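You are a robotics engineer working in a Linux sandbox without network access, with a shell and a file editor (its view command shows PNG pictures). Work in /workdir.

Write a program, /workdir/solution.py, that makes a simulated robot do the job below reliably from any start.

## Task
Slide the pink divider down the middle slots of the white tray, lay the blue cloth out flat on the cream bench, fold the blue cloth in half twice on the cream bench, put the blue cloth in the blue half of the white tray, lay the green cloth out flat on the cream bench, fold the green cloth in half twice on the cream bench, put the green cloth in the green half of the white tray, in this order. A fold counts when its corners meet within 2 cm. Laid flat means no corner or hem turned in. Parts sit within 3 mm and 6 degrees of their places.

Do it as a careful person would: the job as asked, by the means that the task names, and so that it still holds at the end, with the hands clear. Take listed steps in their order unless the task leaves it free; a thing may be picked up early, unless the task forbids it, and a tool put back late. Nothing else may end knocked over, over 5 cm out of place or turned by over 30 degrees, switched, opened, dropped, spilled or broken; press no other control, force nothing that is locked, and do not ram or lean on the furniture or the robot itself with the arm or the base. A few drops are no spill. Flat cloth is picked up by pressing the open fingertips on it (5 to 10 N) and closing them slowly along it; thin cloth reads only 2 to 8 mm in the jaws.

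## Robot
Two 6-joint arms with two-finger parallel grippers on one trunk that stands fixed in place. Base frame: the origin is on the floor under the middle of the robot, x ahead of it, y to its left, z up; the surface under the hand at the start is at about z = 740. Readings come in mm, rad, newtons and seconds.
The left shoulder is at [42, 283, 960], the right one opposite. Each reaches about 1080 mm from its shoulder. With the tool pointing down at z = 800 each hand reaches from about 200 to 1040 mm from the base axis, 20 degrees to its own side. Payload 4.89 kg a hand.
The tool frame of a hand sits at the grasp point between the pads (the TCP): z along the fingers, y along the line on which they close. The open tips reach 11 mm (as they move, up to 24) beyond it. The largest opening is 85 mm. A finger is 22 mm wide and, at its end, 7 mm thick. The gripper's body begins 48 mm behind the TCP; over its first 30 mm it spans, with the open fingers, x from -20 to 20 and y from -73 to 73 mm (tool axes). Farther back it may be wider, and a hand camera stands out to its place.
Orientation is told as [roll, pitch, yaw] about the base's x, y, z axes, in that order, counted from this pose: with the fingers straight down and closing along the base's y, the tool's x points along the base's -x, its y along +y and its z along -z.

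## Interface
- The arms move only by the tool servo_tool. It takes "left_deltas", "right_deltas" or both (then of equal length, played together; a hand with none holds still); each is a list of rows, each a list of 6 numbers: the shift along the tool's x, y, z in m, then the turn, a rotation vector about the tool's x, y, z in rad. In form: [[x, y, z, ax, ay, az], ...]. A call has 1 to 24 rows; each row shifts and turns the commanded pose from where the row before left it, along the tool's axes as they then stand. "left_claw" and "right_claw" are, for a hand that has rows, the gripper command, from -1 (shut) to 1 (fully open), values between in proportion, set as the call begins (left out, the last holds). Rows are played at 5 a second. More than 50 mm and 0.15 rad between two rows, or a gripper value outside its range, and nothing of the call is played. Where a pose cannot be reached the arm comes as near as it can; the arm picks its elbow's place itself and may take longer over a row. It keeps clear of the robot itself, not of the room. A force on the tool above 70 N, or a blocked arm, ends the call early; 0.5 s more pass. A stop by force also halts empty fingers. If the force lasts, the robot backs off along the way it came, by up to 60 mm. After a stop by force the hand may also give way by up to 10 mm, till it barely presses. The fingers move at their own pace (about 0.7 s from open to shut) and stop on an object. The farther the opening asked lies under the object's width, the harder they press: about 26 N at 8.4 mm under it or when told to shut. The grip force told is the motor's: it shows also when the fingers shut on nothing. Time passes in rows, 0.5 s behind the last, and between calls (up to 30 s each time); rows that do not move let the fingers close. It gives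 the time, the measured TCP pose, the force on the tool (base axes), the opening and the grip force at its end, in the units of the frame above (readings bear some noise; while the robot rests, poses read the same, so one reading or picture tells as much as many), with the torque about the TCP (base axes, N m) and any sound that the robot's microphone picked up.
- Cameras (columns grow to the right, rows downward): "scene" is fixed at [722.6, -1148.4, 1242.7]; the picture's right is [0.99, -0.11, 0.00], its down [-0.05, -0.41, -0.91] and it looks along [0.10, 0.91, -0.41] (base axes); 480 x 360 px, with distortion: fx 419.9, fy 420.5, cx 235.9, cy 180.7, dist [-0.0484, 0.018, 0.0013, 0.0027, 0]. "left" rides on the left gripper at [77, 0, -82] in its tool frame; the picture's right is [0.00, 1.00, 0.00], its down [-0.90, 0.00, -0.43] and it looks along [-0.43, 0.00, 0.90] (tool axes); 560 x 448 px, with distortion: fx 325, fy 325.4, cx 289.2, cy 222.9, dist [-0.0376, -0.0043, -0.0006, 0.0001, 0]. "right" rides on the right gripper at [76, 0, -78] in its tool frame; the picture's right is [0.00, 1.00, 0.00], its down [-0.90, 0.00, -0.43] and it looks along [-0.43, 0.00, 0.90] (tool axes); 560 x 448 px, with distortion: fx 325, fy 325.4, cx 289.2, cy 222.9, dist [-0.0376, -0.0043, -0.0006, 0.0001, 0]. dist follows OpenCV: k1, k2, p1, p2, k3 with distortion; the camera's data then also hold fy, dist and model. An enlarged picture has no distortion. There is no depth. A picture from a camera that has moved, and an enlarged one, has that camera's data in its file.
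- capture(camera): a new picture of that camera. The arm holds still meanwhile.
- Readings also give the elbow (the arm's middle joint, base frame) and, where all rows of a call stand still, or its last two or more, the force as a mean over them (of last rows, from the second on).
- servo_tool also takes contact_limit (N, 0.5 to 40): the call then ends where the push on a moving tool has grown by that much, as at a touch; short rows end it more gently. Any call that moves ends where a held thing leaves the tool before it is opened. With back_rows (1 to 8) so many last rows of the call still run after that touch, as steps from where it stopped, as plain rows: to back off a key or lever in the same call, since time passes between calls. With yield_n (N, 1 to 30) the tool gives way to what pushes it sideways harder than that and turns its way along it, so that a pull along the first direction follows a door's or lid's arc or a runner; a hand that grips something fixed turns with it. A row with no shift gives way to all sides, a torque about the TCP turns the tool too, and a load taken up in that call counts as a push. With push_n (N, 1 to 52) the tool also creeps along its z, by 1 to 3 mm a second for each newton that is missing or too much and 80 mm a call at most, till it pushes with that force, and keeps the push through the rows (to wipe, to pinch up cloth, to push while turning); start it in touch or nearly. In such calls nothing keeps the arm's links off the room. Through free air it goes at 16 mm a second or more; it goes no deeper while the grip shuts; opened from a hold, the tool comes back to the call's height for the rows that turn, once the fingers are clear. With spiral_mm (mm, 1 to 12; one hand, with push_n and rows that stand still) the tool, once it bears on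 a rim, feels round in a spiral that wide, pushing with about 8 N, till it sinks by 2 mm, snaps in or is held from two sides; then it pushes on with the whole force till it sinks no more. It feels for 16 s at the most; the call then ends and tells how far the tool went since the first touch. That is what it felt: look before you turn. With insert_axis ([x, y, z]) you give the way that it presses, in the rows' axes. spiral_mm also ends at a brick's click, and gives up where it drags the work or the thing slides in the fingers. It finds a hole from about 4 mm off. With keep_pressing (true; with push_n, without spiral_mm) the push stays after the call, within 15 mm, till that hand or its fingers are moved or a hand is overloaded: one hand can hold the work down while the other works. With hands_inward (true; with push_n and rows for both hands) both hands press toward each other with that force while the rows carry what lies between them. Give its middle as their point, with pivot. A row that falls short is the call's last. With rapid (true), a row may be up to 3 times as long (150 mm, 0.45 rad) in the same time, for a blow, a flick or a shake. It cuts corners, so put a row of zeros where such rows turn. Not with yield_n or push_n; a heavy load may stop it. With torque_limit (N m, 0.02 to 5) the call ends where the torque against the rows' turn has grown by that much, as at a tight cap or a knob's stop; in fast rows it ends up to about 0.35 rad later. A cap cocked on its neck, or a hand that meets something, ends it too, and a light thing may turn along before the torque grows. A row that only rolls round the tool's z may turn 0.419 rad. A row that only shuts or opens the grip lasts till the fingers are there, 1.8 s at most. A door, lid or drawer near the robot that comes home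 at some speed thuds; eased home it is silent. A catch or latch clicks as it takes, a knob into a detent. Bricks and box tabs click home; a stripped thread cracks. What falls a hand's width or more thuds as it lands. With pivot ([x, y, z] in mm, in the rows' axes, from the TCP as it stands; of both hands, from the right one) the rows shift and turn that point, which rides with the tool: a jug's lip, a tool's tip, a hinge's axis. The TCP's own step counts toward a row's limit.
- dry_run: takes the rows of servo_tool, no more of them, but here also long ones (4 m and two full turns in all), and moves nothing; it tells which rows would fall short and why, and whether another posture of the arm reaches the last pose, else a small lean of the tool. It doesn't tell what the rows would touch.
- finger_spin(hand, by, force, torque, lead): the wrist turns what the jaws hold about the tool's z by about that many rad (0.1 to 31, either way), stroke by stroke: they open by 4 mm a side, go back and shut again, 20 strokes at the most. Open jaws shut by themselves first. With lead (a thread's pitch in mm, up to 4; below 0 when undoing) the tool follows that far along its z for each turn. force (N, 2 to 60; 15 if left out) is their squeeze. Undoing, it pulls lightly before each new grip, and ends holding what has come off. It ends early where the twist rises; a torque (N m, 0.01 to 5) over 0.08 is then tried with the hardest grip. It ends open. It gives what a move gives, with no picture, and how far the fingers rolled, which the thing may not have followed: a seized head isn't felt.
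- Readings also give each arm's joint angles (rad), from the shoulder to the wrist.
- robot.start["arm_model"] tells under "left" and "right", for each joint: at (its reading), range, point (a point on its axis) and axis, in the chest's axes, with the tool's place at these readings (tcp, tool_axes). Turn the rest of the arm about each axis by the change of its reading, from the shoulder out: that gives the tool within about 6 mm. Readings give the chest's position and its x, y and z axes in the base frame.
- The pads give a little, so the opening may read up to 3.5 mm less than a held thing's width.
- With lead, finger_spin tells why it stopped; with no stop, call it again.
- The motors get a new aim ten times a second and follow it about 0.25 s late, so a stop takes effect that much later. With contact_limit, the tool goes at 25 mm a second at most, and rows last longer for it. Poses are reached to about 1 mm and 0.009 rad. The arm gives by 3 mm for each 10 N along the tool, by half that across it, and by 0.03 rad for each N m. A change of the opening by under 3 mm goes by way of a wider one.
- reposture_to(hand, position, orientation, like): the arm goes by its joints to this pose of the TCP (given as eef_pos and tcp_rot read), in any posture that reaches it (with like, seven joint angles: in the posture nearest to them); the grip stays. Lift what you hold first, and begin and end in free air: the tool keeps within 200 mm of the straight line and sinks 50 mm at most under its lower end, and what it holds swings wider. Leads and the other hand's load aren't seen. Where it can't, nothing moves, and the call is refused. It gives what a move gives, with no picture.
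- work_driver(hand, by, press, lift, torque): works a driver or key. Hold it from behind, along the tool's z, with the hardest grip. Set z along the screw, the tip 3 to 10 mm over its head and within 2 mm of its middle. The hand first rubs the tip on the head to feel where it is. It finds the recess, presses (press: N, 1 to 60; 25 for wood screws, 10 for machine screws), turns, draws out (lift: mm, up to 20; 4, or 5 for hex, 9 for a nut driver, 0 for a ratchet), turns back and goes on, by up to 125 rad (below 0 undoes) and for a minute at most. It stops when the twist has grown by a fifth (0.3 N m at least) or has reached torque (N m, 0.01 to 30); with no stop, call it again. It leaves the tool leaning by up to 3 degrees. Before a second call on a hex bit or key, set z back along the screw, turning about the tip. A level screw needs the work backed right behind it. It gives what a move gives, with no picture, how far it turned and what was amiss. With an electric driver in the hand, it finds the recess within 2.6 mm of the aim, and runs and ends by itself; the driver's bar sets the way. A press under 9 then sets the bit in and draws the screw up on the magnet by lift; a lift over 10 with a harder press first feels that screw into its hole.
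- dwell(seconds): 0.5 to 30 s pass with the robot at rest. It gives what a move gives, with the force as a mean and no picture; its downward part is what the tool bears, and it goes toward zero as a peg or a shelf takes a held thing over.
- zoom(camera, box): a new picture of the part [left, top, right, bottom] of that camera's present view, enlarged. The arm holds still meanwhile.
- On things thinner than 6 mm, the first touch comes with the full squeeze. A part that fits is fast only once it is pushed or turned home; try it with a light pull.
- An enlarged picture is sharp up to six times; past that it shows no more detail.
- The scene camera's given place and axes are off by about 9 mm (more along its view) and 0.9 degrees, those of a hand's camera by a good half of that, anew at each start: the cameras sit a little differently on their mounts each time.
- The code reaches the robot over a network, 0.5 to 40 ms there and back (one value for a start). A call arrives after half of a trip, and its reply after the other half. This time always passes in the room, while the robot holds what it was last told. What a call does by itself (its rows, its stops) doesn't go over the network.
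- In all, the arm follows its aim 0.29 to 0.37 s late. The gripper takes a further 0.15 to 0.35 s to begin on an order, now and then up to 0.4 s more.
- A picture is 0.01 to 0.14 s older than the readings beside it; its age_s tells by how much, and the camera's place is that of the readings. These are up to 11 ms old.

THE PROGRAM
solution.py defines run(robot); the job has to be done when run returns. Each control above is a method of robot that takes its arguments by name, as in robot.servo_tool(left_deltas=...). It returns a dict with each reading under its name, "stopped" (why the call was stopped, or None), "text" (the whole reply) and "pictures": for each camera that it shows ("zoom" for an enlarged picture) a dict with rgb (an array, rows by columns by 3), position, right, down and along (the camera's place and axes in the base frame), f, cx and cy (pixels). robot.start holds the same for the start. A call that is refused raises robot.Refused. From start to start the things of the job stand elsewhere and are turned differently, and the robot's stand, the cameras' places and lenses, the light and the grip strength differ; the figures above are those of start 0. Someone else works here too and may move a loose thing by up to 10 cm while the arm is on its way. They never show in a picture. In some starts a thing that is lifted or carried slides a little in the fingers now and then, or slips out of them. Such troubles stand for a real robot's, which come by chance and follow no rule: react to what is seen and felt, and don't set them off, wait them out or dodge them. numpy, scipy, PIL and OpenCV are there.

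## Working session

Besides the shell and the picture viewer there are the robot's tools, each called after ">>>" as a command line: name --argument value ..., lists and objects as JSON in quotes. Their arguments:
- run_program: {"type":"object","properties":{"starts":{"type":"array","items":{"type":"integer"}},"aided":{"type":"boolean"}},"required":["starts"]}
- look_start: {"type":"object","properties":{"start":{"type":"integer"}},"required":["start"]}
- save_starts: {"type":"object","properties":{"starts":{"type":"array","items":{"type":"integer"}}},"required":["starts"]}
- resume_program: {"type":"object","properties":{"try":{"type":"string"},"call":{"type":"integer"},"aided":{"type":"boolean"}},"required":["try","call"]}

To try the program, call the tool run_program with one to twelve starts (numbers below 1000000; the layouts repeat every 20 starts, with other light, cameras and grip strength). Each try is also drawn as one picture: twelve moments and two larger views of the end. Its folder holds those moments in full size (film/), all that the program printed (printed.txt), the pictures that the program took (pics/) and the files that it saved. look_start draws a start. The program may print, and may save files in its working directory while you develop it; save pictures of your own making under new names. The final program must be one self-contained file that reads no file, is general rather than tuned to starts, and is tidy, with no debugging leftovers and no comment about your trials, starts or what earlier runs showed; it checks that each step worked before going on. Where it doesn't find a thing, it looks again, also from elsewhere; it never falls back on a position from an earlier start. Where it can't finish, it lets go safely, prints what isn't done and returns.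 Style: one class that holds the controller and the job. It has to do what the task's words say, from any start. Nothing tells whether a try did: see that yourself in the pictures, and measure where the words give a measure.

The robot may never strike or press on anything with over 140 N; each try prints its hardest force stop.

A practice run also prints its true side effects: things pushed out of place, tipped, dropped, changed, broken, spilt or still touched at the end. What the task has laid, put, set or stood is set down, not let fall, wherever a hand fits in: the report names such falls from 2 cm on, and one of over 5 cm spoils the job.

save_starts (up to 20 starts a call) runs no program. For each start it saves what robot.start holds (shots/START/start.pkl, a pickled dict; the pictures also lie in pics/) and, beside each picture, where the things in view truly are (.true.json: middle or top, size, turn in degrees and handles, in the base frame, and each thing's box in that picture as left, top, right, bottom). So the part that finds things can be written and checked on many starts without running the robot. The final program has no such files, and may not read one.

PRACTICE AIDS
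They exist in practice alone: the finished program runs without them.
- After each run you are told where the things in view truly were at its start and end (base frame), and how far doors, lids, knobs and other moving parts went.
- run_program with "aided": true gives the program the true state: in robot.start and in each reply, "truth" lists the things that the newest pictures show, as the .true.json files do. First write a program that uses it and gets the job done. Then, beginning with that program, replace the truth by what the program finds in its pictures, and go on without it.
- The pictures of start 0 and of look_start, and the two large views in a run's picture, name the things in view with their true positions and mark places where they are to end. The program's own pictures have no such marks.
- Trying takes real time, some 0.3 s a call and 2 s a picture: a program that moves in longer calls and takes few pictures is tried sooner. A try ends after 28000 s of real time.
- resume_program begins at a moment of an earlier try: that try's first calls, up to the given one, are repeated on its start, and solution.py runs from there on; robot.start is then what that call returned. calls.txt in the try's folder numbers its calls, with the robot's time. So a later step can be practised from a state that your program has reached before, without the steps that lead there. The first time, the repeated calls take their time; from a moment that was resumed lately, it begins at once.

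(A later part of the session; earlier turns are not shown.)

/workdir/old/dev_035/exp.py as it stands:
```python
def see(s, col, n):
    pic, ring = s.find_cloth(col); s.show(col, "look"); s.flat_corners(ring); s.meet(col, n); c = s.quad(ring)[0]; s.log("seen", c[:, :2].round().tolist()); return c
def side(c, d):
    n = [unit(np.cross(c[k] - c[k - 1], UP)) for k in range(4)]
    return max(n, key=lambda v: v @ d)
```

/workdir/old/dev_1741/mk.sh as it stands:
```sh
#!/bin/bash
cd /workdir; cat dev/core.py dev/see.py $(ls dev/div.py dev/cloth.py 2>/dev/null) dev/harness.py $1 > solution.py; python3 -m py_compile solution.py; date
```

```bash
cd /workdir && ls dev && wc -l dev/*.py && cat dev/mk.sh && cat dev/core.py
```

```text
base.py
brief.py
cal.py
cloth.py
col.py
core.py
div.py
e1.py
e10.py
e11.py
e12.py
e2.py
e3.py
e4.py
e5.py
e6.py
e7.py
e8.py
e9.py
ed.py
ex.py
exp.py
f1.py
f2.py
f3.py
f4.py
f5.py
f6.py
fake.py
flat.py
fold.py
fstat.py
harness.py
last.sh
mk.sh
pics.py
plans.py
rec.py
replay.py
see.py
sheet.py
t1.py
t10.py
t2.py
t3.py
t4.py
t5.py
t6.py
t7.py
t8.py
t9.py
    72 dev/base.py
    12 dev/brief.py
    57 dev/cal.py
    37 dev/cloth.py
    18 dev/col.py
   294 dev/core.py
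   230 dev/div.py
    18 dev/e1.py
    22 dev/e10.py
    25 dev/e11.py
    34 dev/e12.py
    22 dev/e2.py
    15 dev/e3.py
     2 dev/e4.py
     6 dev/e5.py
    17 dev/e6.py
    22 dev/e7.py
    28 dev/e8.py
    17 dev/e9.py
    10 dev/ed.py
    46 dev/ex.py
     0 dev/exp.py
    10 dev/f1.py
     4 dev/f2.py
    14 dev/f3.py
     2 dev/f4.py
     7 dev/f5.py
    17 dev/f6.py
    21 dev/fake.py
    92 dev/flat.py
   161 dev/fold.py
    20 dev/fstat.py
    82 dev/harness.py
     6 dev/pics.py
    24 dev/plans.py
     7 dev/rec.py
    25 dev/replay.py
   310 dev/see.py
    14 dev/sheet.py
    11 dev/t1.py
     8 dev/t10.py
    11 dev/t2.py
     8 dev/t3.py
     9 dev/t4.py
     9 dev/t5.py
     9 dev/t6.py
    26 dev/t7.py
     9 dev/t8.py
    28 dev/t9.py
  1948 total
#!/bin/bash
cd /workdir; cat dev/core.py dev/see.py $(ls dev/div.py dev/cloth.py dev/flat.py dev/fold.py 2>/dev/null) dev/harness.py dev/exp.py $1 > solution.py; python3 -m py_compile solution.py; date
from contextlib import suppress
from itertools import chain, product

import cv2
import numpy as np
from scipy.ndimage import gaussian_filter1d, map_coordinates, minimum_filter1d
from scipy.optimize import least_squares
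from scipy.spatial.transform import Rotation

HANDS = ("left", "right")
SIDE = {"left": 1.0, "right": -1.0}
OTHER = {"left": "right", "right": "left"}
UP = np.array([0.0, 0.0, 1.0])
FINGERS_DOWN = np.diag([-1.0, 1.0, -1.0])
TIP = 24.0
OPEN = 85.0
ARM_BASE = np.array([60.0, 420.0, 960.0])
UPPER_ARM, FOREARM, WRIST_ASIDE, WRIST_LINK, WRIST_TO_TIP = 425.0, 392.0, 127.0, 100.0, 266.0
HAND_BALLS = np.array([[0, 10, -12, 14], [0, -10, -12, 14], [0, 18, -40, 21], [0, -18, -40, 21], [0, 40, -65, 22],
                       [0, -40, -65, 22], [0, 50, -88, 22], [0, -50, -88, 22], [0, 0, -85, 30], [0, 0, -130, 42],
                       [0, 0, -170, 42], [0, 0, -210, 45], [0, 0, -250, 48], [0, 0, -290, 48], [80, 0, -116, 25],
                       [-29, 0, -118, 24]], float)
CAMERA = np.array([77.0, 0.0, -104.0])
MAP_ORIGIN, MAP_SHAPE = np.array([250.0, -750.0]), (900, 1500)
TRAY_HALF, TRAY_FLOOR, TRAY_WALL = np.array([190.0, 94.0]), 3.5, 32.5
DIVIDER_HALF = np.array([89.0, 4.0, 25.0])
BOX = np.array([[x, y, z] for x in (-1, 1) for y in (-1, 1) for z in (-1, 1)], float)
COLOURS = ("blue", "green")
STEPS = ["slide the divider into its slots"] + [step.format(colour) for colour in COLOURS for step in
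                                                ("lay the {} cloth out flat", "fold the {} cloth twice", "put the {} cloth in the tray")]
HEM = 272.0
CLOTH_IN_JAWS, DIVIDER_IN_JAWS = 0.6, 3.0
PINCH_FORCE, PINCH_GAP = 7.0, 44.0
SCOOP_TILT, FOLD_LEAN, STOW_LEAN, SPLAY = 42.0, 34.0, 22.0, 6.0
SLIDE_FORCE, SLIDE_SPEED = 7.0, 100.0


def unit(v):
    return np.asarray(v, float) / max(np.linalg.norm(v), 1e-9)


def spin(axis, degrees):
    return Rotation.from_rotvec(unit(axis) * np.radians(degrees)).as_matrix()


def heading(v):
    return np.degrees(np.arctan2(v[1], v[0]))


def way(degrees):
    return np.array([np.cos(np.radians(degrees)), np.sin(np.radians(degrees)), 0.0])


def wrap(degrees, period=360.0, about=0.0):
    return about + (degrees - about + period / 2) % period - period / 2


def attitude(yaw=0.0, pitch=0.0, roll=0.0):
    return Rotation.from_euler("xyz", [roll, pitch, yaw], degrees=True).as_matrix() @ FINGERS_DOWN


def leaned(axes, toward, degrees):
    return spin(np.cross(UP, toward), degrees) @ axes


def shortening(opening):
    """How far the fingertips draw back as the jaws open."""
    return 57 - np.sqrt(57 ** 2 - max(opening / 2 - 6, 0) ** 2)


def touching(axes, opening):
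    """How high the point between the shut fingertips is when the fingers, this far open, touch the ground."""
    return np.abs(axes[2]) @ [11, opening / 2 + 6, -shortening(opening)]


def fit_line(points):
    """A point on the line through these points, its direction from the first to the last, and their scatter."""
    middle = points.mean(0)
    _, spread, axes = np.linalg.svd(points - middle, full_matrices=False)
    return middle, axes[0] * np.sign(axes[0] @ (points[-1] - points[0]) + 1e-9), spread[1] / np.sqrt(len(points))


def crossing(first, second):
    normal = np.cross(UP, second[1])
    return first[0] + first[1] * ((second[0] - first[0]) @ normal) / (first[1] @ normal + 1e-9)


def rectangle(centre, degrees, half):
    return centre[:2] + np.array([[1, 1], [-1, 1], [-1, -1], [1, -1]]) * half @ spin(UP, degrees)[:2, :2].T


def area(ring):
    return cv2.contourArea(ring[:, :2].astype(np.float32))


def paint(chart, ring, value):
    cv2.fillPoly(chart, [np.round(ring[:, :2] - MAP_ORIGIN)[:, ::-1].astype(np.int32)], value)


def footprint(*rings):
    chart = np.zeros(MAP_SHAPE, np.uint8)
    for ring in rings:
        paint(chart, ring, 1)
    return chart


def depths(chart, metric=cv2.DIST_L2):
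    return cv2.distanceTransform(chart.astype(np.uint8), metric, 5)


def read(chart, points):
    return chart[tuple(np.clip(points[..., :2] - MAP_ORIGIN, 0, np.array(MAP_SHAPE) - 1).astype(int).T)]


def facing(corners, outward):
    """The two corners of the side that faces this way and the two behind them, each pair left first as seen from outside."""
    first = np.argmax(np.cross(np.array([unit(side) for side in corners - np.roll(corners, 1, 0)]), UP) @ outward)
    return corners[[first - 1, first]], corners[[first - 2, first - 3]]


def colour_mask(rgb, colour):
    r, g, b = np.moveaxis(np.log(cv2.GaussianBlur(rgb.astype(np.float32), (0, 0), 0.7) + 4), 2, 0)
    if colour == "blue":
        return (b - r > 0.4) & (b - g > 0.12)
    if colour == "green":
        return (g - r > 0.22) & (g - b > 0.2)
    return (r - g > 0.5) & (b - g > -0.1)


class Job:
    def __init__(self, robot):
        self.robot = robot
        self.state = robot.start
        self.mount = {hand: np.zeros(6) for hand in HANDS}
        self.bench = 740.0
        self.tray = self.edge = self.inward = None
        self.held = {}
        self.done = set()
        self.top = np.zeros(MAP_SHAPE, np.uint8)
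        self.things = {}
        self.dice = np.random.default_rng(0)

    def axes(self, hand):
        return Rotation.from_euler("xyz", self.state[hand + "_tcp_rot"]).as_matrix() @ FINGERS_DOWN

    def tip(self, hand):
        return np.array(self.state[hand + "_eef_pos"]) + TIP * self.axes(hand)[:, 2]

    def opening(self, hand):
        return self.state[hand + "_gripper_width"]

    def at(self, point, height=0.0):
        return np.array([point[0], point[1], self.bench + height])

    def pose(self, hand):
        return self.tip(hand), self.axes(hand)

    def arm(self, hand, pose):
        """Reach to spare (mm), roll of the last joint (degrees) and balls that cover the arm at this pose."""
        tip, axes = pose
        base = ARM_BASE * [1, SIDE[hand], 1]
        wrist = tip - WRIST_TO_TIP * axes[:, 2]
        radius = max(np.linalg.norm((wrist - base)[:2]), WRIST_ASIDE)
        ahead = way(heading(wrist - base) + SIDE[hand] * np.degrees(np.arcsin(WRIST_ASIDE / radius)))
        across = np.cross(UP, ahead)
        link = unit(np.cross(axes[:, 2], across))
        knee = wrist - WRIST_LINK * link
        end = knee + SIDE[hand] * WRIST_ASIDE * across
        span = np.linalg.norm(end - base)
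        along = (end - base) / span
        foot = (UPPER_ARM ** 2 - FOREARM ** 2 + span ** 2) / (2 * span)
        elbow = base + foot * along + np.sqrt(max(UPPER_ARM ** 2 - foot ** 2, 0)) * np.cross(along, across)
        centres = np.vstack([np.linspace(wrist, knee - 20 * link, 4), np.linspace(knee, end, 4)[1:], np.linspace(end, elbow, 8)[1:]])
        balls = np.vstack([np.c_[tip + HAND_BALLS[:, :3] @ axes.T, HAND_BALLS[:, 3]], np.c_[centres, np.full(len(centres), 49.0)]])
        roll = np.degrees(np.arctan2(-link @ axes[:, 1], -link @ axes[:, 0]))
        return min(UPPER_ARM + FOREARM - span, radius - 250, wrist[0] - 270), roll, balls

    def clearance(self, poses):
        a, b = (self.arm(h, poses.get(h) or self.pose(h))[2] for h in HANDS)
        return (np.linalg.norm(a[:, None, :3] - b[:, :3], axis=2) - a[:, None, 3] - b[:, 3]).min()

    def reaches(self, hand, pose, spare=10.0):
        margin, roll, _ = self.arm(hand, pose)
        return margin > spare and abs(roll) < 165

    def servo(self, rows, jaws=None, **options):
        for hand, width in (jaws or {}).items():
            options[hand + "_claw"] = float(np.clip(2 * width / OPEN - 1, -1, 1))
        self.state = self.robot.servo_tool(**{h + "_deltas": r for h, r in rows.items()}, **options)
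        return not self.state["stopped"]

    def tracks(self, paths, speed=235.0, ease=False, start=None):
        """The poses, row by row, that take the hands through these paths together."""
        poses = {}
        count = max(len(path) for path in paths.values())
        for hand, path in paths.items():
            poses[hand] = [start[hand] if start else self.pose(hand)]
            for point, axes in path + [(None, None)] * (count - len(path)):
                before = poses[hand][-1]
                poses[hand].append((before[0] if point is None else np.array(point, float), before[1] if axes is None else axes))
        lengths = np.full(count, 1e-6)
        for path in poses.values():
            for i, ((p, a), (q, b)) in enumerate(zip(path, path[1:])):
                shift = max(np.linalg.norm(q - p), np.linalg.norm(q - p - TIP * (b - a)[:, 2]))
                lengths[i] = max(lengths[i], 5 * shift / speed, Rotation.from_matrix(a.T @ b).magnitude() / 0.145)
        ends = np.r_[0, np.cumsum(lengths)]
        ramp = [0.25, 0.55, 0.85] if ease else []
        steps = np.array(ramp + [1.0] * int(np.ceil(max(ends[-1] - 2 * sum(ramp), 0))) + ramp[::-1])
        marks = np.interp(np.r_[0, np.cumsum(steps)] / steps.sum() * ends[-1], ends, np.arange(count + 1))
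        tracks = {hand: [] for hand in poses}
        for hand, path in poses.items():
            for mark in marks:
                i = min(int(mark), count - 1)
                (p, a), (q, b) = path[i], path[i + 1]
                axes = a @ Rotation.from_rotvec(Rotation.from_matrix(a.T @ b).as_rotvec() * (mark - i)).as_matrix()
                tracks[hand].append((p + (q - p) * (mark - i), axes))
        return tracks

    def fault(self, tracks):
        steps = [dict(zip(tracks, poses)) for poses in zip(*tracks.values())]
        gaps = [self.clearance(poses) for poses in steps]
        if min(gaps) < min(4.0, gaps[0] - 2):
            return "the hands would meet"
        for hand, track in tracks.items():
            margins, rolls = np.array([self.arm(hand, pose)[:2] for pose in track]).T
            if margins.min() < min(2.0, margins[0] - 2) or np.abs(np.unwrap(rolls, period=360)).max() > max(172, abs(rolls[0]) + 1):
                return f"the {hand} hand cannot reach"
        return None

    def playable(self, stages):
        """Whether the hands can pass through these stages, each of which gives a pose for every hand that moves."""
        if not all(self.clearance(stage) > 6 and all(self.reaches(*item) for item in stage.items()) for stage in stages):
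            return False
        return not self.fault(self.tracks({hand: [stage[hand] for stage in stages] for hand in stages[0]}, start=stages[0]))

    def play(self, stages, **options):
        return self.move({hand: [stage[hand] for stage in stages] for hand in stages[0]}, **options)

    def rise(self, hands, height, **options):
        return self.move({hand: (self.tip(hand) + height * UP, None) for hand in hands}, **options)

    def move(self, paths, speed=235.0, ease=False, rest=0, jaws=None, **options):
        paths = {h: p if isinstance(p, list) else [p] for h, p in paths.items()}
        for hand in jaws or {}:
            paths.setdefault(hand, [(None, None)])
        tracks = self.tracks(paths, speed, ease)
        fault = self.fault(tracks)
        if fault:
            raise RuntimeError(fault)
        rows = {hand: [np.r_[a.T @ (q - p - TIP * (b - a)[:, 2]) / 1000, Rotation.from_matrix(a.T @ b).as_rotvec()].tolist()
                       for (p, a), (q, b) in zip(track, track[1:])] + [[0.0] * 6] * rest for hand, track in tracks.items()}
        for first in range(0, len(next(iter(rows.values()))), 24):
            if not self.servo({h: r[first:first + 24] for h, r in rows.items()}, jaws, **options):
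                return False
            if "out of reach" in self.state["text"]:
                raise RuntimeError("a hand fell short of its aim")
        return True

    def routes(self, goals):
        """Paths to these poses that stay above the things on the bench and within the roll of the wrists."""
        paths = {}
        for hand, (point, axes) in goals.items():
            start, before = self.pose(hand)
            first, last = (np.r_[p[:2], max(p[2], self.bench + 75)] for p in (start, point))
            middle = before @ Rotation.from_rotvec(Rotation.from_matrix(before.T @ axes).as_rotvec() / 2).as_matrix()
            rolls = [self.arm(hand, pose)[1] for pose in ((first, before), ((first + last) / 2, middle), (last, axes))]
            if abs(wrap(rolls[1] - (rolls[0] + rolls[2]) / 2)) > 90:
                middle = middle @ spin(UP, 180)
            paths[hand] = [(first, before), ((first + last) / 2, middle), (last, axes), (point, axes)]
        return paths

    def parked(self, hand):
        return self.at([400, 430 * SIDE[hand]], 230), attitude()

    def travel(self, goals, **options):
        """Go to these poses; a free hand that is in the way steps aside first."""
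        for hand in set(HANDS) - set(goals) - set(self.held):
            if self.fault(self.tracks(self.routes(goals))) or self.clearance(goals) < 60:
                self.move(self.routes({hand: self.parked(hand)}))
        return self.move(self.routes(goals), **options)

    def set_jaws(self, jaws, rest=4, **options):
        return self.servo({h: [[0.0] * 6] * rest for h in jaws}, jaws, **options)

    def alone(self, goals, **options):
        """Go to these poses while any other hand steps aside."""
        return self.travel({hand: self.parked(hand) for hand in HANDS} | goals, **options)

    def let_go(self, hands, width=40, back=0):
        """Open the jaws, draw the fingers back this far, and lift them clear."""
        self.set_jaws({hand: max(width, self.opening(hand) + 16) for hand in hands}, rest=1)
        self.held = {hand: thing for hand, thing in self.held.items() if hand not in hands}
        self.move({hand: [(self.tip(hand) - back * self.axes(hand)[:, 2] + height * UP, None) for height in (0, 45)] for hand in hands}, speed=100)
```

```bash
cd /workdir && cat dev/see.py
```

```text
    def look(self, hand):
        pic = self.robot.capture(camera=hand)["pictures"][hand]
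        other = OTHER[hand]
        return dict(pic, hand=hand, opening=self.opening(hand), balls=self.arm(other, self.pose(other))[2])

    def vantage(self, hand, point, distance, yaw, lean):
        """A pose whose camera sees the point clear of the fingers, leaning toward the arm's base as far as needed."""
        hinge = np.cross(UP, ARM_BASE * [1, SIDE[hand], 1] - point)
        for tilt in np.arange(lean, 60, 5):
            axes = spin(hinge, tilt) @ attitude(yaw, 10)
            pose = point + distance * spin(hinge, tilt) @ UP - axes @ CAMERA, axes
            if self.reaches(hand, pose, 25):
                return pose
        raise RuntimeError(f"the {hand} camera cannot be brought there")

    def watch(self, hand, point, distance=420, yaw=0.0, lean=0.0, height=0.0):
        goals = {h: self.parked(h) for h in HANDS if h not in self.held}
        goals[hand] = self.vantage(hand, self.at(point, height), distance, yaw, lean)
        if self.fault(self.tracks(self.routes(goals))):
            goals = {hand: goals[hand]}
        self.travel(goals, rest=2, jaws={} if hand in self.held else {hand: OPEN})
        return self.look(hand)

    def camera(self, pic, mount=None):
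        mount = self.mount[pic["hand"]] if mount is None else mount
        axes = np.stack([pic["right"], pic["down"], pic["along"]], 1)
        return pic["position"] + axes @ mount[:3], axes @ Rotation.from_rotvec(mount[3:]).as_matrix()

    def project(self, pic, points, mount=None):
        place, axes = self.camera(pic, mount)
        q = (points - place) @ axes
        x, y = np.moveaxis(np.clip(q[..., :2] / np.maximum(q[..., 2:], 1e-3), -1.4, 1.4), -1, 0)
        k1, k2, p1, p2, k3 = pic["dist"]
        r = x * x + y * y
        s = 1 + r * (k1 + r * (k2 + r * k3))
        u = x * s + 2 * p1 * x * y + p2 * (r + 2 * x * x)
        v = y * s + p1 * (r + 2 * y * y) + 2 * p2 * x * y
        return np.stack([pic["f"] * u + pic["cx"], pic["fy"] * v + pic["cy"]], -1)

    def uncovered(self, pic, pixels):
        u, v = pixels.T
        rows, columns = pic["rgb"].shape[:2]
        fingers = (v > pic["cy"] + 15 + pic["opening"] / 4) & (np.abs(u - pic["cx"]) > 1.45 * pic["opening"] - 22)
        return (u > 4) & (u < columns - 5) & (v > 4) & (v < rows - 5) & ~fingers

    def in_sight(self, pic, points):
        """Which points are within the picture and hidden neither by its own fingers nor by the other arm."""
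        place = self.camera(pic)[0]
        rays = (points - place) / np.linalg.norm(points - place, axis=1, keepdims=True)
        balls = pic["balls"][:, :3] - place
        misses = (balls ** 2).sum(1) - np.maximum(rays @ balls.T, 0) ** 2 > (pic["balls"][:, 3] + 4) ** 2
        return self.uncovered(pic, self.project(pic, points)) & misses.all(1)

    def plan_view(self, pic, height=1.0, step=1):
        """The picture as a map of the plane this high above the bench, rows along x and columns along y."""
        x, y = np.mgrid[:MAP_SHAPE[0]:step, :MAP_SHAPE[1]:step]
        uv = self.project(pic, np.stack([x, y, 0 * x], -1) + self.at(MAP_ORIGIN, height)).astype(np.float32)
        return cv2.remap(pic["rgb"], uv[..., 0], uv[..., 1], cv2.INTER_LINEAR)

    def blobs(self, mask, step=1, least=500):
        contours = cv2.findContours(mask.astype(np.uint8), cv2.RETR_EXTERNAL, cv2.CHAIN_APPROX_NONE)[0]
        rings = [(c[:, 0, ::-1] * step + MAP_ORIGIN).astype(np.float32) for c in contours]
        return sorted((r for r in rings if cv2.contourArea(r) > least), key=cv2.contourArea, reverse=True)

    def search(self, near=None, hands=HANDS):
        """Pictures from one place after another, beginning where the thing was last seen."""
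        spots = [(630, -260, 0), (630, 220, 0), (700, -30, 60), (800, -450, 40), (800, 400, -40), (520, -250, 0), (520, 250, 0)]
        for x, y, yaw in ([] if near is None else [(*near[:2], 0)]) + spots:
            try:
                yield self.watch(max(hands, key=lambda h: SIDE[h] * y), (x, y), 470, yaw)
            except RuntimeError:
                continue

    def spot_tray(self, pic):
        """Rough tray (x, y, z, heading, patch offset, patch half sizes) from its blue and green floor patches."""
        view = self.plan_view(pic, TRAY_FLOOR, 2)
        patches = {}
        for colour in ("blue", "green"):
            boxes = [(cv2.minAreaRect(r), cv2.contourArea(r)) for r in self.blobs(colour_mask(view, colour), 2, 14000)]
            patches[colour] = [box for box, size in boxes if size > 0.88 * np.prod(box[1]) and max(box[1]) < 185]
        for blue in patches["blue"]:
            for green in patches["green"]:
                between = np.subtract(green[0], blue[0])
                if 165 < np.linalg.norm(between) < 220:
                    return np.r_[blue[0] + between / 2, self.bench + TRAY_FLOOR, wrap(green[2], 90, heading(between)), 97, 80, 80]
        return None

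    def patch_rims(self, tray):
        """Points along the rims of both floor patches, with their outward normals."""
        offset, a, b = tray[4:]
        run = np.linspace(-0.9, 0.9, 15)
        rims = [(c + s * a, k * b, s, 0) for c in (-offset, offset) for s in (-1, 1) for k in run]
        rims += [(c + k * a, s * b, 0, s) for c in (-offset, offset) for s in (-1, 1) for k in run]
        axes = spin(UP, tray[3])[:, :2]
        return np.array(rims)[:, :2] @ axes.T + tray[:3], np.array(rims)[:, 2:] @ axes.T

    def patch_edges(self, pic, tray, span):
        """Where the picture shows the rims within so many pixels: places, normals and which of them count."""
        points, outward = self.patch_rims(tray)
        uv = self.project(pic, points)
        normals = (self.project(pic, points + np.cross(UP, outward)) - uv)[:, ::-1] * [1, -1]
        normals *= np.sign((normals * (self.project(pic, points + outward) - uv)).sum(1, keepdims=True))
        normals /= np.linalg.norm(normals, axis=1, keepdims=True) + 1e-9
        sight = self.camera(pic)[0] - points
        floor, rim = ((points + sight * h / sight[:, 2:] - tray[:3]) @ spin(UP, tray[3]) for h in (0, TRAY_WALL + 2))
        good = (np.abs(rim[:, :2]) < TRAY_HALF - 7).all(1) & self.in_sight(pic, points)
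        if self.tray is not None:
            good &= (1.6 * rim[:, 0] - 0.6 * floor[:, 0]) * np.sign(floor[:, 0]) > 8
        steps = np.arange(-span, span + 0.01, 0.25)
        probes = uv[:, None] + steps[:, None] * normals[:, None]
        rgb = cv2.GaussianBlur(pic["rgb"].astype(np.float32), (0, 0), 1.0)
        pale = rgb[..., 0] if span < 3 else 150 * rgb[..., 0] / (rgb.max(2) + 5)
        slope = 4 * np.gradient(map_coordinates(pale, [probes[..., 1], probes[..., 0]], order=3, mode="nearest"), axis=1)
        best = np.clip(slope.argmax(1), 1, len(steps) - 2)
        before, peak, after = (slope[np.arange(len(best)), best + k] for k in (-1, 0, 1))
        shift = 0.5 * (before - after) / (before - 2 * peak + after - 1e-9)
        return uv + (steps[best] + shift / 4)[:, None] * normals, normals, good & (peak > 5) & (np.abs(shift) < 1)

    def fit_tray(self, pics, tray, calibrate=False):
        """Fit the tray to the pictures, and with calibrate also the camera mounts. Tells whether it fits well."""
        free = np.arange(19) if calibrate else np.array([0, 1, 3])
        scale = np.r_[np.ones(7), np.tile([5, 5, 5, 0.01, 0.01, 0.01], 2)]
        state = np.r_[tray, self.mount["left"], self.mount["right"]]

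        def errors(values):
            state[free] = values
            points = self.patch_rims(state[:7])[0]
            self.mount = {"left": state[7:13].copy(), "right": state[13:].copy()}
            misses = [((self.project(pic, points) - uv) * normals).sum(1)[good] for pic, (uv, normals, good) in zip(pics, edges)]
            return np.concatenate(misses + [0.3 * state[7:] / scale[7:]])

        for span in (24, 10, 4, 2):
            edges = [self.patch_edges(pic, state[:7], span) for pic in pics]
            left = errors(least_squares(errors, state[free], loss="soft_l1", f_scale=0.3, x_scale=scale[free]).x)[:-12]
        self.dbg = len(left), np.percentile(np.abs(left), 75)
        if len(left) < 25 or np.percentile(np.abs(left), 75) > (0.4 if calibrate else 1.0):
            return False
        self.tray = state[:7].copy()
        return True

    def calibrate(self):
        """Find the tray and learn from it how the hand cameras sit and how high the bench is."""
        for pic in self.search():
            tray = self.spot_tray(pic)
            if tray is None:
                continue
            near = "left" if tray[1] > 0 else "right"
            along = wrap(tray[3] + 90, 180, -60 * SIDE[near])
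            views = [(OTHER[near], 400, 80 * SIDE[near], 25), (OTHER[near], 300, 0, 30), (OTHER[near], 330, 130 * SIDE[near], 30),
                     (near, 330, 70 * SIDE[near], 25), (near, 230, 0, -15), (near, 270, along, 0)]
            pics = [pic]
            for hand, *view in views:
                try:
                    pics.append(self.watch(hand, tray, *view))
                except RuntimeError:
                    continue
            if self.fit_tray(pics, tray, calibrate=True):
                self.bench = self.tray[2] - TRAY_FLOOR
                return
            self.mount = {hand: np.zeros(6) for hand in HANDS}
        raise RuntimeError("the tray was not found")

    def find_tray(self, hand):
        """Bring the tray's place up to date, also if it has been moved."""
        close = (self.watch(hand, self.tray, distance, wrap(self.tray[3] + 90, 180, -60 * SIDE[hand])) for distance in (300, 470))
        for pic in chain(close, self.search(hands=[hand])):
            tray = self.spot_tray(pic)
            guesses = [self.tray] if tray is None else [np.r_[tray[:4], self.tray[4:]], self.tray]
            if any(self.fit_tray([pic], guess) for guess in guesses):
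                return
        raise RuntimeError("the tray was lost from sight")

    def tray_hand(self):
        return "left" if self.tray[1] > 0 else "right"

    def tray_ring(self, margin=0.0):
        return rectangle(self.tray, self.tray[3], TRAY_HALF + margin)

    def compartment(self, colour):
        return self.at(self.tray[:3] + (1 if colour == "green" else -1) * self.tray[4] * way(self.tray[3]), TRAY_FLOOR)

    def square(self, colour, half):
        return footprint(rectangle(self.compartment(colour), self.tray[3], half))

    def tray_walls(self):
        return footprint(self.tray_ring()) > self.square("blue", 88) + self.square("green", 88)

    def find_edge(self, pics):
        """A point on the bench's front edge and the way inward: the step from floor to bench on which the pictures agree."""
        reds = [np.log(cv2.GaussianBlur(pic["rgb"][..., 0].astype(np.float32), (0, 0), 1.0) + 4) for pic in pics]
        offsets, runs = np.arange(280, 700, 2.0), np.arange(-500, 500, 10)
        lines = []
        for turn in np.arange(-20, 20.1, 0.5):
            points = (self.at([0, 0]) + offsets[:, None, None] * way(turn) + runs[:, None] * way(turn + 90)).reshape(-1, 3)
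            votes = np.zeros(len(points))
            for pic, red in zip(pics, reds):
                a, b, c, d = (map_coordinates(red, self.project(pic, points + side * way(turn)).T[::-1], order=1) for side in (-10, -3, 3, 10))
                votes += np.clip(np.minimum(c - b, d - a), -0.1, 0.3) * self.in_sight(pic, points)
            votes = votes.reshape(len(offsets), -1).sum(1) * (offsets < (self.tray_ring() @ way(turn)[:2]).min() - 5)
            lines.append((votes.max(), offsets[votes.argmax()], turn))
        _, offset, turn = max(lines)
        return self.at(offset * way(turn)), way(turn)

    def obstacles(self, name):
        return footprint(self.tray_ring(), *(ring for other, ring in self.things.items() if other != name))

    def work_spot(self, name, half_depth=165, half_width=165):
        """The middle of a free patch of the bench, as nearly of this size as can be, that both hands can work on."""
        x, y = np.indices(MAP_SHAPE) + MAP_ORIGIN[:, None, None]
        remote = np.hypot(x - 590, 0.6 * y)
        room = minimum_filter1d(depths(self.top > self.obstacles(name), cv2.DIST_C), 2 * (half_width - half_depth) + 1, axis=1)
        merit = np.minimum(room, half_depth) - 0.03 * remote - np.maximum(remote - 70, 0)
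        return self.at(np.unravel_index(merit.argmax(), MAP_SHAPE) + MAP_ORIGIN)

    def survey(self):
        """Map the cloths, the bench's front edge and as much of its top as the things on it show to be there."""
        pics = [self.watch(hand, spot, 470) for hand, spot in (("right", (620, -130)), ("right", (540, -130)), ("left", (540, 200)), ("left", (730, 220)))]
        for pic, colour in product(pics, COLOURS):
            with suppress(RuntimeError):
                ring = self.outline(pic, colour)
                self.things[colour] = max(ring, self.things.get(colour, ring), key=area)
        self.edge, self.inward = self.find_edge(pics)
        along = np.cross(UP, self.inward)
        runs = np.concatenate([ring[:, :2] @ along[:2] for ring in (self.tray_ring(), *self.things.values())])
        ends = self.edge + np.outer([runs.min() - 30, runs.max() + 30], along)
        paint(self.top, np.vstack([ends, ends[::-1] + 500 * self.inward]), 1)

    def outline(self, pic, colour):
        """The cloth's outline on the bench, anticlockwise, a point for each millimetre."""
        mask = colour_mask(self.plan_view(pic), colour).astype(np.uint8)
        paint(mask, self.tray_ring(), 0)
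        rings = self.blobs(cv2.morphologyEx(mask, cv2.MORPH_CLOSE, np.ones((3, 3))), least=2500)
        if not rings:
            raise RuntimeError(f"the {colour} cloth is not in sight")
        ring = gaussian_filter1d(rings[0].astype(float), 1.0, axis=0, mode="wrap")
        ring = np.vstack([ring, ring[:1]])[::int(np.sign(cv2.contourArea(rings[0], True)))]
        run = np.r_[0, np.cumsum(np.linalg.norm(np.diff(ring, axis=0), axis=1))]
        marks = np.arange(0, run[-1], 1.0)
        return np.c_[np.interp(marks, run, ring[:, 0]), np.interp(marks, run, ring[:, 1]), np.full(len(marks), self.bench)]

    def shade(self, pic, points):
        """The logarithm of the brightness with which the picture shows these points."""
        u, v = self.project(pic, np.array(points)).T
        return np.log(map_coordinates(cv2.GaussianBlur(pic["rgb"].sum(2, np.float32), (0, 0), 0.8), [v, u], order=1, mode="nearest") + 10)

    def hem_direction(self, pic, ring):
        """The way a hem runs from the point of the outline that is most square, sharp, smooth and flush with the bench."""
        back, ahead = np.roll(ring, 12, 0) - ring, np.roll(ring, -12, 0) - ring
        angles = (heading(back.T) - heading(ahead.T)) % 360
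        seen = self.in_sight(pic, ring)
        found = [(np.inf, -self.inward)]
        for i in np.flatnonzero((angles == minimum_filter1d(angles, 31, mode="wrap")) & (angles < 165)):
            sides = [fit_line(ring.take(i + sign * np.arange(5, 30), 0, mode="wrap")) for sign in (1, -1)]
            a, b = sides[0][1], sides[1][1]
            angle = (heading(b) - heading(a)) % 360
            if angle > 165 or not seen.take(range(i - 24, i + 25), mode="wrap").all():
                continue
            blunt = np.linalg.norm(crossing(*sides) - ring[i])
            point = crossing(*sides) if blunt < 4 else ring[i]
            near, far = (self.shade(pic, [point + run * edge + side * np.cross(edge, UP) for run in range(5, 36, 3) for side, edge in ((out, a), (-out, b))])
                         for out in (5, 22))
            ruffle = self.shade(pic, [point + u * a + v * b for u in range(6, 30, 3) for v in range(6, 42 - u, 3)]).std()
            flaws = np.array([(angle - 87) / (10 if angle > 87 else 14), np.clip(blunt - 2, 0, 6) / 2, max(side[2] for side in sides) / 0.8,
                              max(np.mean(far - near), 0) / 0.12, ruffle / 0.12])
            found.append((flaws @ flaws, a))
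        return min(found, key=lambda choice: choice[0])[1]

    def extremes(self, ring):
        """The indices of the outline's four outermost points."""
        box = cv2.boxPoints(cv2.minAreaRect(ring[:, :2].astype(np.float32)))
        return np.sort((ring[:, :2] @ np.array([unit(box[k] - box[k - 1]) + unit(box[k] - box[k - 3]) for k in range(4)]).T).argmax(0))

    def quad(self, ring):
        """The four corners of the quadrangle that fits the outline, and how far the two are apart at most."""
        marks = self.extremes(ring)
        spans = np.diff(np.r_[marks, marks[0] + len(ring)])
        if spans.min() < 40:
            return ring[marks], np.inf
        sides = [fit_line(ring.take(np.arange(i + n // 8, i + n - n // 8), 0, mode="wrap")) for i, n in zip(marks, spans)]
        corners = np.array([crossing(sides[k - 1], sides[k]) for k in range(4)])
        rim = np.vstack([np.linspace(corners[k - 1], corners[k], 150) for k in range(4)])
        distances = np.linalg.norm(ring[:, None] - rim, axis=2)
        return corners, max(distances.min(0).max(), distances.min(1).max())

    def find_cloth(self, colour):
        """A picture of the whole cloth and its outline in it."""
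        near = self.things[colour].mean(0) if colour in self.things else None
        for pic in self.search(near):
            with suppress(RuntimeError):
                ring = self.outline(pic, colour)
                if not self.in_sight(pic, ring).all() or np.linalg.norm(ring.mean(0)[:2] - pic["position"][:2]) > 70:
                    pic = next(self.search((ring.min(0) + ring.max(0)) / 2))
                    ring = self.outline(pic, colour)
                self.things[colour] = ring
                return pic, ring
        raise RuntimeError(f"the {colour} cloth was not found")

    def unmoved(self, colour, hand):
        """Whether the cloth still lies where it was last seen. In doubt it is looked at from above, and the hands come back."""
        pic, ring, poses = self.look(hand), self.things[colour], {h: self.pose(h) for h in HANDS}
        cells = 6 * np.argwhere(depths(footprint(ring) & self.top)[::6, ::6] > 12)
        points = np.c_[cells + MAP_ORIGIN, np.full(len(cells), self.bench)]
        u, v = self.project(pic, points[self.in_sight(pic, points)]).astype(int).T
        self.log("unmoved", len(u), round(colour_mask(pic["rgb"], colour)[v, u].mean(), 3))
        if colour_mask(pic["rgb"], colour)[v, u].sum() > 0.95 * len(u):
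            return True
        if np.linalg.norm(self.find_cloth(colour)[1].mean(0) - ring.mean(0)) > 12:
            return False
        return self.travel(poses)
```

```bash
cd /workdir && cat dev/div.py
```

```text
    def pink_extremes(self, pic):
        """Directions in the picture, and how far the pink region reaches in each where nothing cuts it off."""
        mask = colour_mask(cv2.resize(pic["rgb"], None, fx=2, fy=2, interpolation=cv2.INTER_CUBIC), "pink").astype(np.uint8)
        contours = cv2.findContours(cv2.morphologyEx(mask, cv2.MORPH_OPEN, np.ones((3, 3))), cv2.RETR_EXTERNAL, cv2.CHAIN_APPROX_NONE)[0]
        areas = [cv2.contourArea(c) for c in contours]
        if max(areas, default=0) < 500:
            return np.zeros((0, 2)), np.zeros(0)
        points = np.vstack([c[:, 0] for c, size in zip(contours, areas) if size > 0.1 * max(areas)]) / 2 - 0.25
        directions = np.array([way(a)[:2] for a in range(0, 360, 5)])
        outermost = points[(points @ directions.T).argmax(0)]
        free = self.uncovered(pic, outermost)
        return directions[free], (outermost * directions).sum(1)[free]

    def fit_divider(self, pics, centre, axes, slack):
        """Fit the divider's pose to its silhouettes; slack is the leeway along (mm) and about (degrees) its own axes."""
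        extremes = [self.pink_extremes(pic) for pic in pics]

        def pose(values):
            change = values[:6] * slack
            return centre + axes @ change[:3], axes @ Rotation.from_rotvec(np.radians(change[3:])).as_matrix()

        def errors(values):
            middle, turn = pose(values)
            corners = middle + BOX * DIVIDER_HALF @ turn.T
            misses = [(self.project(pic, corners) @ directions.T).max(0) - reach - values[6] for pic, (directions, reach) in zip(pics, extremes)]
            return np.concatenate(misses + [2 * values])

        values = least_squares(errors, np.zeros(7), loss="soft_l1").x
        values = least_squares(errors, values, loss="cauchy", f_scale=0.8).x
        left = np.abs(errors(values)[:-7])
        return *pose(values), np.median(left) if len(left) > 20 else np.inf

    def find_divider(self, near=None):
        for pic in self.search(near):
            rings = self.blobs(colour_mask(self.plan_view(pic, 25, 2), "pink"), 2)
            if not rings:
                continue
            middle, size, turn = cv2.minAreaRect(rings[0])
            turn += 90 * (size[1] > size[0])
            hand = "left" if middle[1] > 100 else "right"
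            across = wrap(turn + 90, 180, -20 * SIDE[hand])
            pics = [self.watch(hand, middle, 290, across, 35), self.watch(hand, middle, 270, across)]
            standing = self.fit_divider(pics, self.at(middle, 28.5), spin(UP, turn), [30, 30, 3, 1, 1, 15])
            lying = self.fit_divider(pics, self.at(middle, 4), spin(UP, turn) @ spin([1, 0, 0], 90), [30, 30, 10, 15, 5, 15])
            centre, axes, misfit = lying if lying[2] < 0.7 * standing[2] else standing
            self.log("divider", centre, heading(axes[:, 0]), axes[2] * 57.3, standing[2], lying[2])
            if misfit < 1.5:
                return centre, axes @ spin([1, 0, 0], 180 * (axes[2, 1] + axes[2, 2] < 0))
        raise RuntimeError("the divider was not found")

    def slot(self):
        return self.tray[:3] + DIVIDER_HALF[2] * UP, spin(UP, self.tray[3] + 90)

    def divider_grip(self, centre, axes):
        """The most upright grip on the top edge that reaches both the standing divider and the slots."""
        seat, seat_axes = self.slot()
        choices = []
        for hand, flip, turn, pitch, lean in product(HANDS, (0, 180), (0, 180), (0, 15, -15, 28, -28, 40, -40), (0, 3, -3, 6, -6)):
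            tilt = spin(axes[:, 0], lean) @ axes
            grip = centre - 17 * axes[:, 2] + 20 * tilt[:, 2], tilt @ attitude(flip, pitch)
            goal = seat + 50 * UP, seat_axes @ spin(UP, turn) @ attitude(flip, pitch)
            if all(self.reaches(hand, pose) for pose in (grip, (grip[0] + 45 * UP, grip[1]), goal)):
                rolls = sum(abs(self.arm(hand, pose)[1] + 40 * SIDE[hand]) for pose in (grip, goal))
                choices.append((abs(pitch) + 10 * abs(lean) + rolls / 20, hand, grip, tilt, turn))
        if not choices:
            raise RuntimeError("the divider is out of reach")
        return min(choices, key=lambda choice: choice[0])[1:]

    def take_divider(self, centre, axes):
        """Grip and lift the divider. Gives the hand, the divider's pose in it, and its turn in the slots."""
        hand, (point, tool), leaning, turn = self.divider_grip(centre, axes)
        self.travel({hand: (point + 45 * UP, tool)}, jaws={hand: 50}, rest=2)
        moved = self.fit_divider([self.look(hand)], centre, axes, [4, 4, 0.1, 0.1, 0.1, 2])
        self.log("moved", moved[0] - centre, moved[2])
        if np.linalg.norm(moved[0] - centre) > 5 or moved[2] > 4:
            return None
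        if not self.move({hand: (point, tool)}, contact_limit=8):
            self.move({hand: (point + 45 * UP, tool)})
            return None
        self.set_jaws({hand: 0}, rest=1)
        tip, tool = self.pose(hand)
        length, thickness = unit(tool.T @ leaning[:, 0] * [1, 0, 1]), np.round(tool.T @ leaning[:, 1])
        self.held[hand] = "divider"
        self.move({hand: (tip + 45 * UP, None)}, speed=80)
        return hand, (tool.T @ (centre - tip) * [1, 0, 1], np.c_[length, thickness, np.cross(length, thickness)]), turn

    def placing(self, hold, centre, axes):
        """The hand's pose that brings the held divider to this pose."""
        tool = axes @ hold[1].T
        return centre - tool @ hold[0], tool

    def check_hold(self, hand, hold, turn):
        """Show the divider to the other camera. Gives its pose in the hand, or None if it is gone."""
        spot = self.at([600, 170 * SIDE[hand]], 130)
        sight = heading(spot - ARM_BASE * [1, -SIDE[hand], 1])
        shown = self.placing(hold, spot, spin(UP, wrap(sight + 90, 180, self.tray[3] + 90 + turn)))
        if self.opening(hand) < DIVIDER_IN_JAWS or not self.travel({hand: shown}, ease=True):
            return None
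        pic = self.watch(OTHER[hand], spot, 290, sight, 58, 130)
        tip, tool = self.pose(hand)
        centre, axes, misfit = self.fit_divider([pic], tip + tool @ hold[0], tool @ hold[1], [10, 0.3, 10, 0.1, 10, 0.3])
        seen = tool.T @ (centre - tip), tool.T @ axes
        self.log("in hand", seen[0] - hold[0], Rotation.from_matrix(hold[1].T @ seen[1]).as_rotvec() * 57.3, misfit)
        slipped = np.linalg.norm(seen[0] - hold[0]) > 2.2 or Rotation.from_matrix(hold[1].T @ seen[1]).magnitude() > 0.016
        return seen if slipped and misfit < 1.5 else hold

    def slide_in(self, hand, hold, turn, aside):
        """One lower corner into its slot and against the wall, then the other, then down. Tells whether it went in."""
        def pose(height, along=0.0, tilt=0.0):
            seat, axes = self.slot()
            axes = axes @ spin(UP, turn)
            corner = DIVIDER_HALF * [1, 0, -1]
            tilted = axes @ spin([0, 1, 0], tilt)
            return self.placing(hold, seat + axes @ (corner + [along, aside, height]) - tilted @ corner, tilted)

        if not self.travel({hand: pose(TRAY_WALL + 30, -2, 5)}, ease=True, rest=2):
            return False
        if not self.fit_tray([self.look(hand)], self.tray):
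            self.find_tray(hand)
            return False
        steps = [[pose(TRAY_WALL + 20, -2, 5), pose(TRAY_WALL + 5, -2, 5)], [pose(TRAY_WALL - 9, -2, 5)], [pose(TRAY_WALL - 9, 2, 5), pose(TRAY_WALL - 9, 2)]]
        if all(self.move({hand: path}, contact_limit=8) for path in steps):
            if self.move({hand: [pose(20, 1), pose(7, 1)]}, contact_limit=8):
                self.move({hand: pose(-1, 1)}, speed=10, contact_limit=4)
            self.note("*in", [hand])
            return True
        self.note("*stalled", [hand])
        self.rise([hand], 45, speed=50, rest=2)
        if self.fit_tray([self.look(hand)], self.tray):
            return False
        self.rise([hand], -45, contact_limit=8)
        return True

    def stand_divider(self, hand, hold):
        """Stand the held divider on a free patch of the bench and let it go."""
        spot = self.work_spot("divider", 110, 110)
        poses = [self.placing(hold, spot + DIVIDER_HALF[2] * UP, spin(UP, turn)) for turn in (0, 180)]
        point, tool = min(poses, key=lambda pose: abs(self.arm(hand, pose)[1]))
        if self.travel({hand: (point + 35 * UP, tool)}, ease=True):
            self.move({hand: (point - 20 * UP, tool)}, speed=15, contact_limit=4)
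        self.let_go([hand])

    def lift_lying_divider(self, centre, axes):
        """Grip the lying divider across its width, near one end. Gives the hand, or None if it has not caught it."""
        choices = []
        for hand, flip, offset in product(HANDS, (1, -1), (50, -50)):
            tool = np.c_[flip * axes[:, 0], flip * axes[:, 2], -axes[:, 1]]
            grip = centre + tool @ [-offset, 0, 6], tool
            if all(self.reaches(hand, (grip[0] - back * tool[:, 2], tool)) for back in (0, 40)):
                room = read(depths(self.tray_walls() == 0), grip[0] + np.outer([-33, 33], tool[:, 1])).min()
                choices.append((min(room, 30) + offset / 10 - abs(self.arm(hand, grip)[1]) / 40, hand, grip, offset))
        if not choices:
            raise RuntimeError("the divider lies out of reach")
        _, hand, (point, tool), offset = max(choices, key=lambda choice: choice[0])
        self.alone({hand: (point - 40 * tool[:, 2], tool)}, jaws={hand: 64})
        self.move({hand: (point, tool)}, contact_limit=5)
        self.set_jaws({hand: 0}, rest=1)
        self.note("*across", [hand])
        if abs(self.opening(hand) - 2 * DIVIDER_HALF[2]) < 5 and self.rise([hand], 70, speed=60):
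            self.held[hand] = "divider"
            return hand, offset
        self.let_go([hand], 66, 20)
        return None

    def raise_divider(self, centre, axes):
        """Pick the lying divider up, pass its long edge to the other hand, and stand it on the bench."""
        lifted = self.lift_lying_divider(centre, axes)
        if lifted is None:
            return
        giver, offset = lifted
        taker, spot = OTHER[giver], self.work_spot("divider", 110, 110) + 110 * UP
        given, tool = (leaned(attitude(), way(90 * SIDE[hand]), 45) for hand in (giver, taker))
        point = spot + tool @ [offset / 5, 0, -3]
        if self.travel({giver: (spot + given @ [-offset, 0, 6], given), taker: (point - 70 * tool[:, 2], tool)}, jaws={taker: 36}, speed=150, ease=True):
            self.move({taker: (point - 30 * tool[:, 2], tool)})
            self.move({taker: (point, tool)}, contact_limit=6)
            self.set_jaws({taker: 0}, rest=1)
            self.held[taker] = "divider"
        self.note("*passed"); self.scene(spot, 300)
        self.let_go([giver], 66, 90)
        if taker in self.held:
            self.stand_divider(taker, (tool.T @ (spot - point), FINGERS_DOWN))

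    def in_slots(self, centre, axes):
        seat, seat_axes = self.slot()
        miss = (centre + DIVIDER_HALF[2] * (axes[:, 2] - UP) - seat) @ seat_axes
        self.log("miss", miss)
        return (np.abs(miss) < [9, 3.5, 26]).all() and abs(wrap(heading(axes[:, 0]) - heading(seat_axes[:, 0]), 180)) < 2

    def press_home(self):
        """Push the divider down its slots with the fingertips, and feel how high it stands."""
        hand, (seat, axes) = self.tray_hand(), self.slot()
        tool = attitude(wrap(self.tray[3], 180))
        for run, force in ((0, 8), (60, 15), (-60, 15), (0, 25)):
            top = seat + axes @ [run, 0, DIVIDER_HALF[2]]
            self.travel({hand: (top + 30 * UP, tool)}, jaws={hand: 6})
            self.move({hand: (top - 6 * UP, tool)}, speed=12, contact_limit=force)
            height = self.tip(hand)[2] - top[2]
            self.note(f"*home {height:.1f}", [hand])
            self.rise([hand], 30)
            if run == 0 and abs(height) < 3:
                return
        raise RuntimeError("the divider sticks in its slots")

    def bring_divider(self, hand, hold, turn):
        """Carry the divider to its slots, checking on the way that it has not slid in the fingers."""
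        for aside in (0, 0, 1.5, -1.5, 3, -3):
            hold = self.check_hold(hand, hold, turn)
            if hold is None or self.slide_in(hand, hold, turn, aside):
                self.let_go([hand])
                return
        self.stand_divider(hand, hold)

    def insert_divider(self):
        near = None
        for _ in range(12):
            near, axes = self.find_divider(near)
            self.things.setdefault("stand", rectangle(near, heading(axes[:, 0]), DIVIDER_HALF[::2]))
            if self.in_slots(near, axes):
                self.press_home()
                return
            if axes[2, 2] < 0.95:
                self.raise_divider(near, axes)
                near = self.work_spot("divider", 110, 110)
            elif taken := self.take_divider(near, axes):
                self.bring_divider(*taken)
                near = self.tip(taken[0])
                self.find_tray(self.tray_hand())
        raise RuntimeError("the divider would not go into its slots")
```

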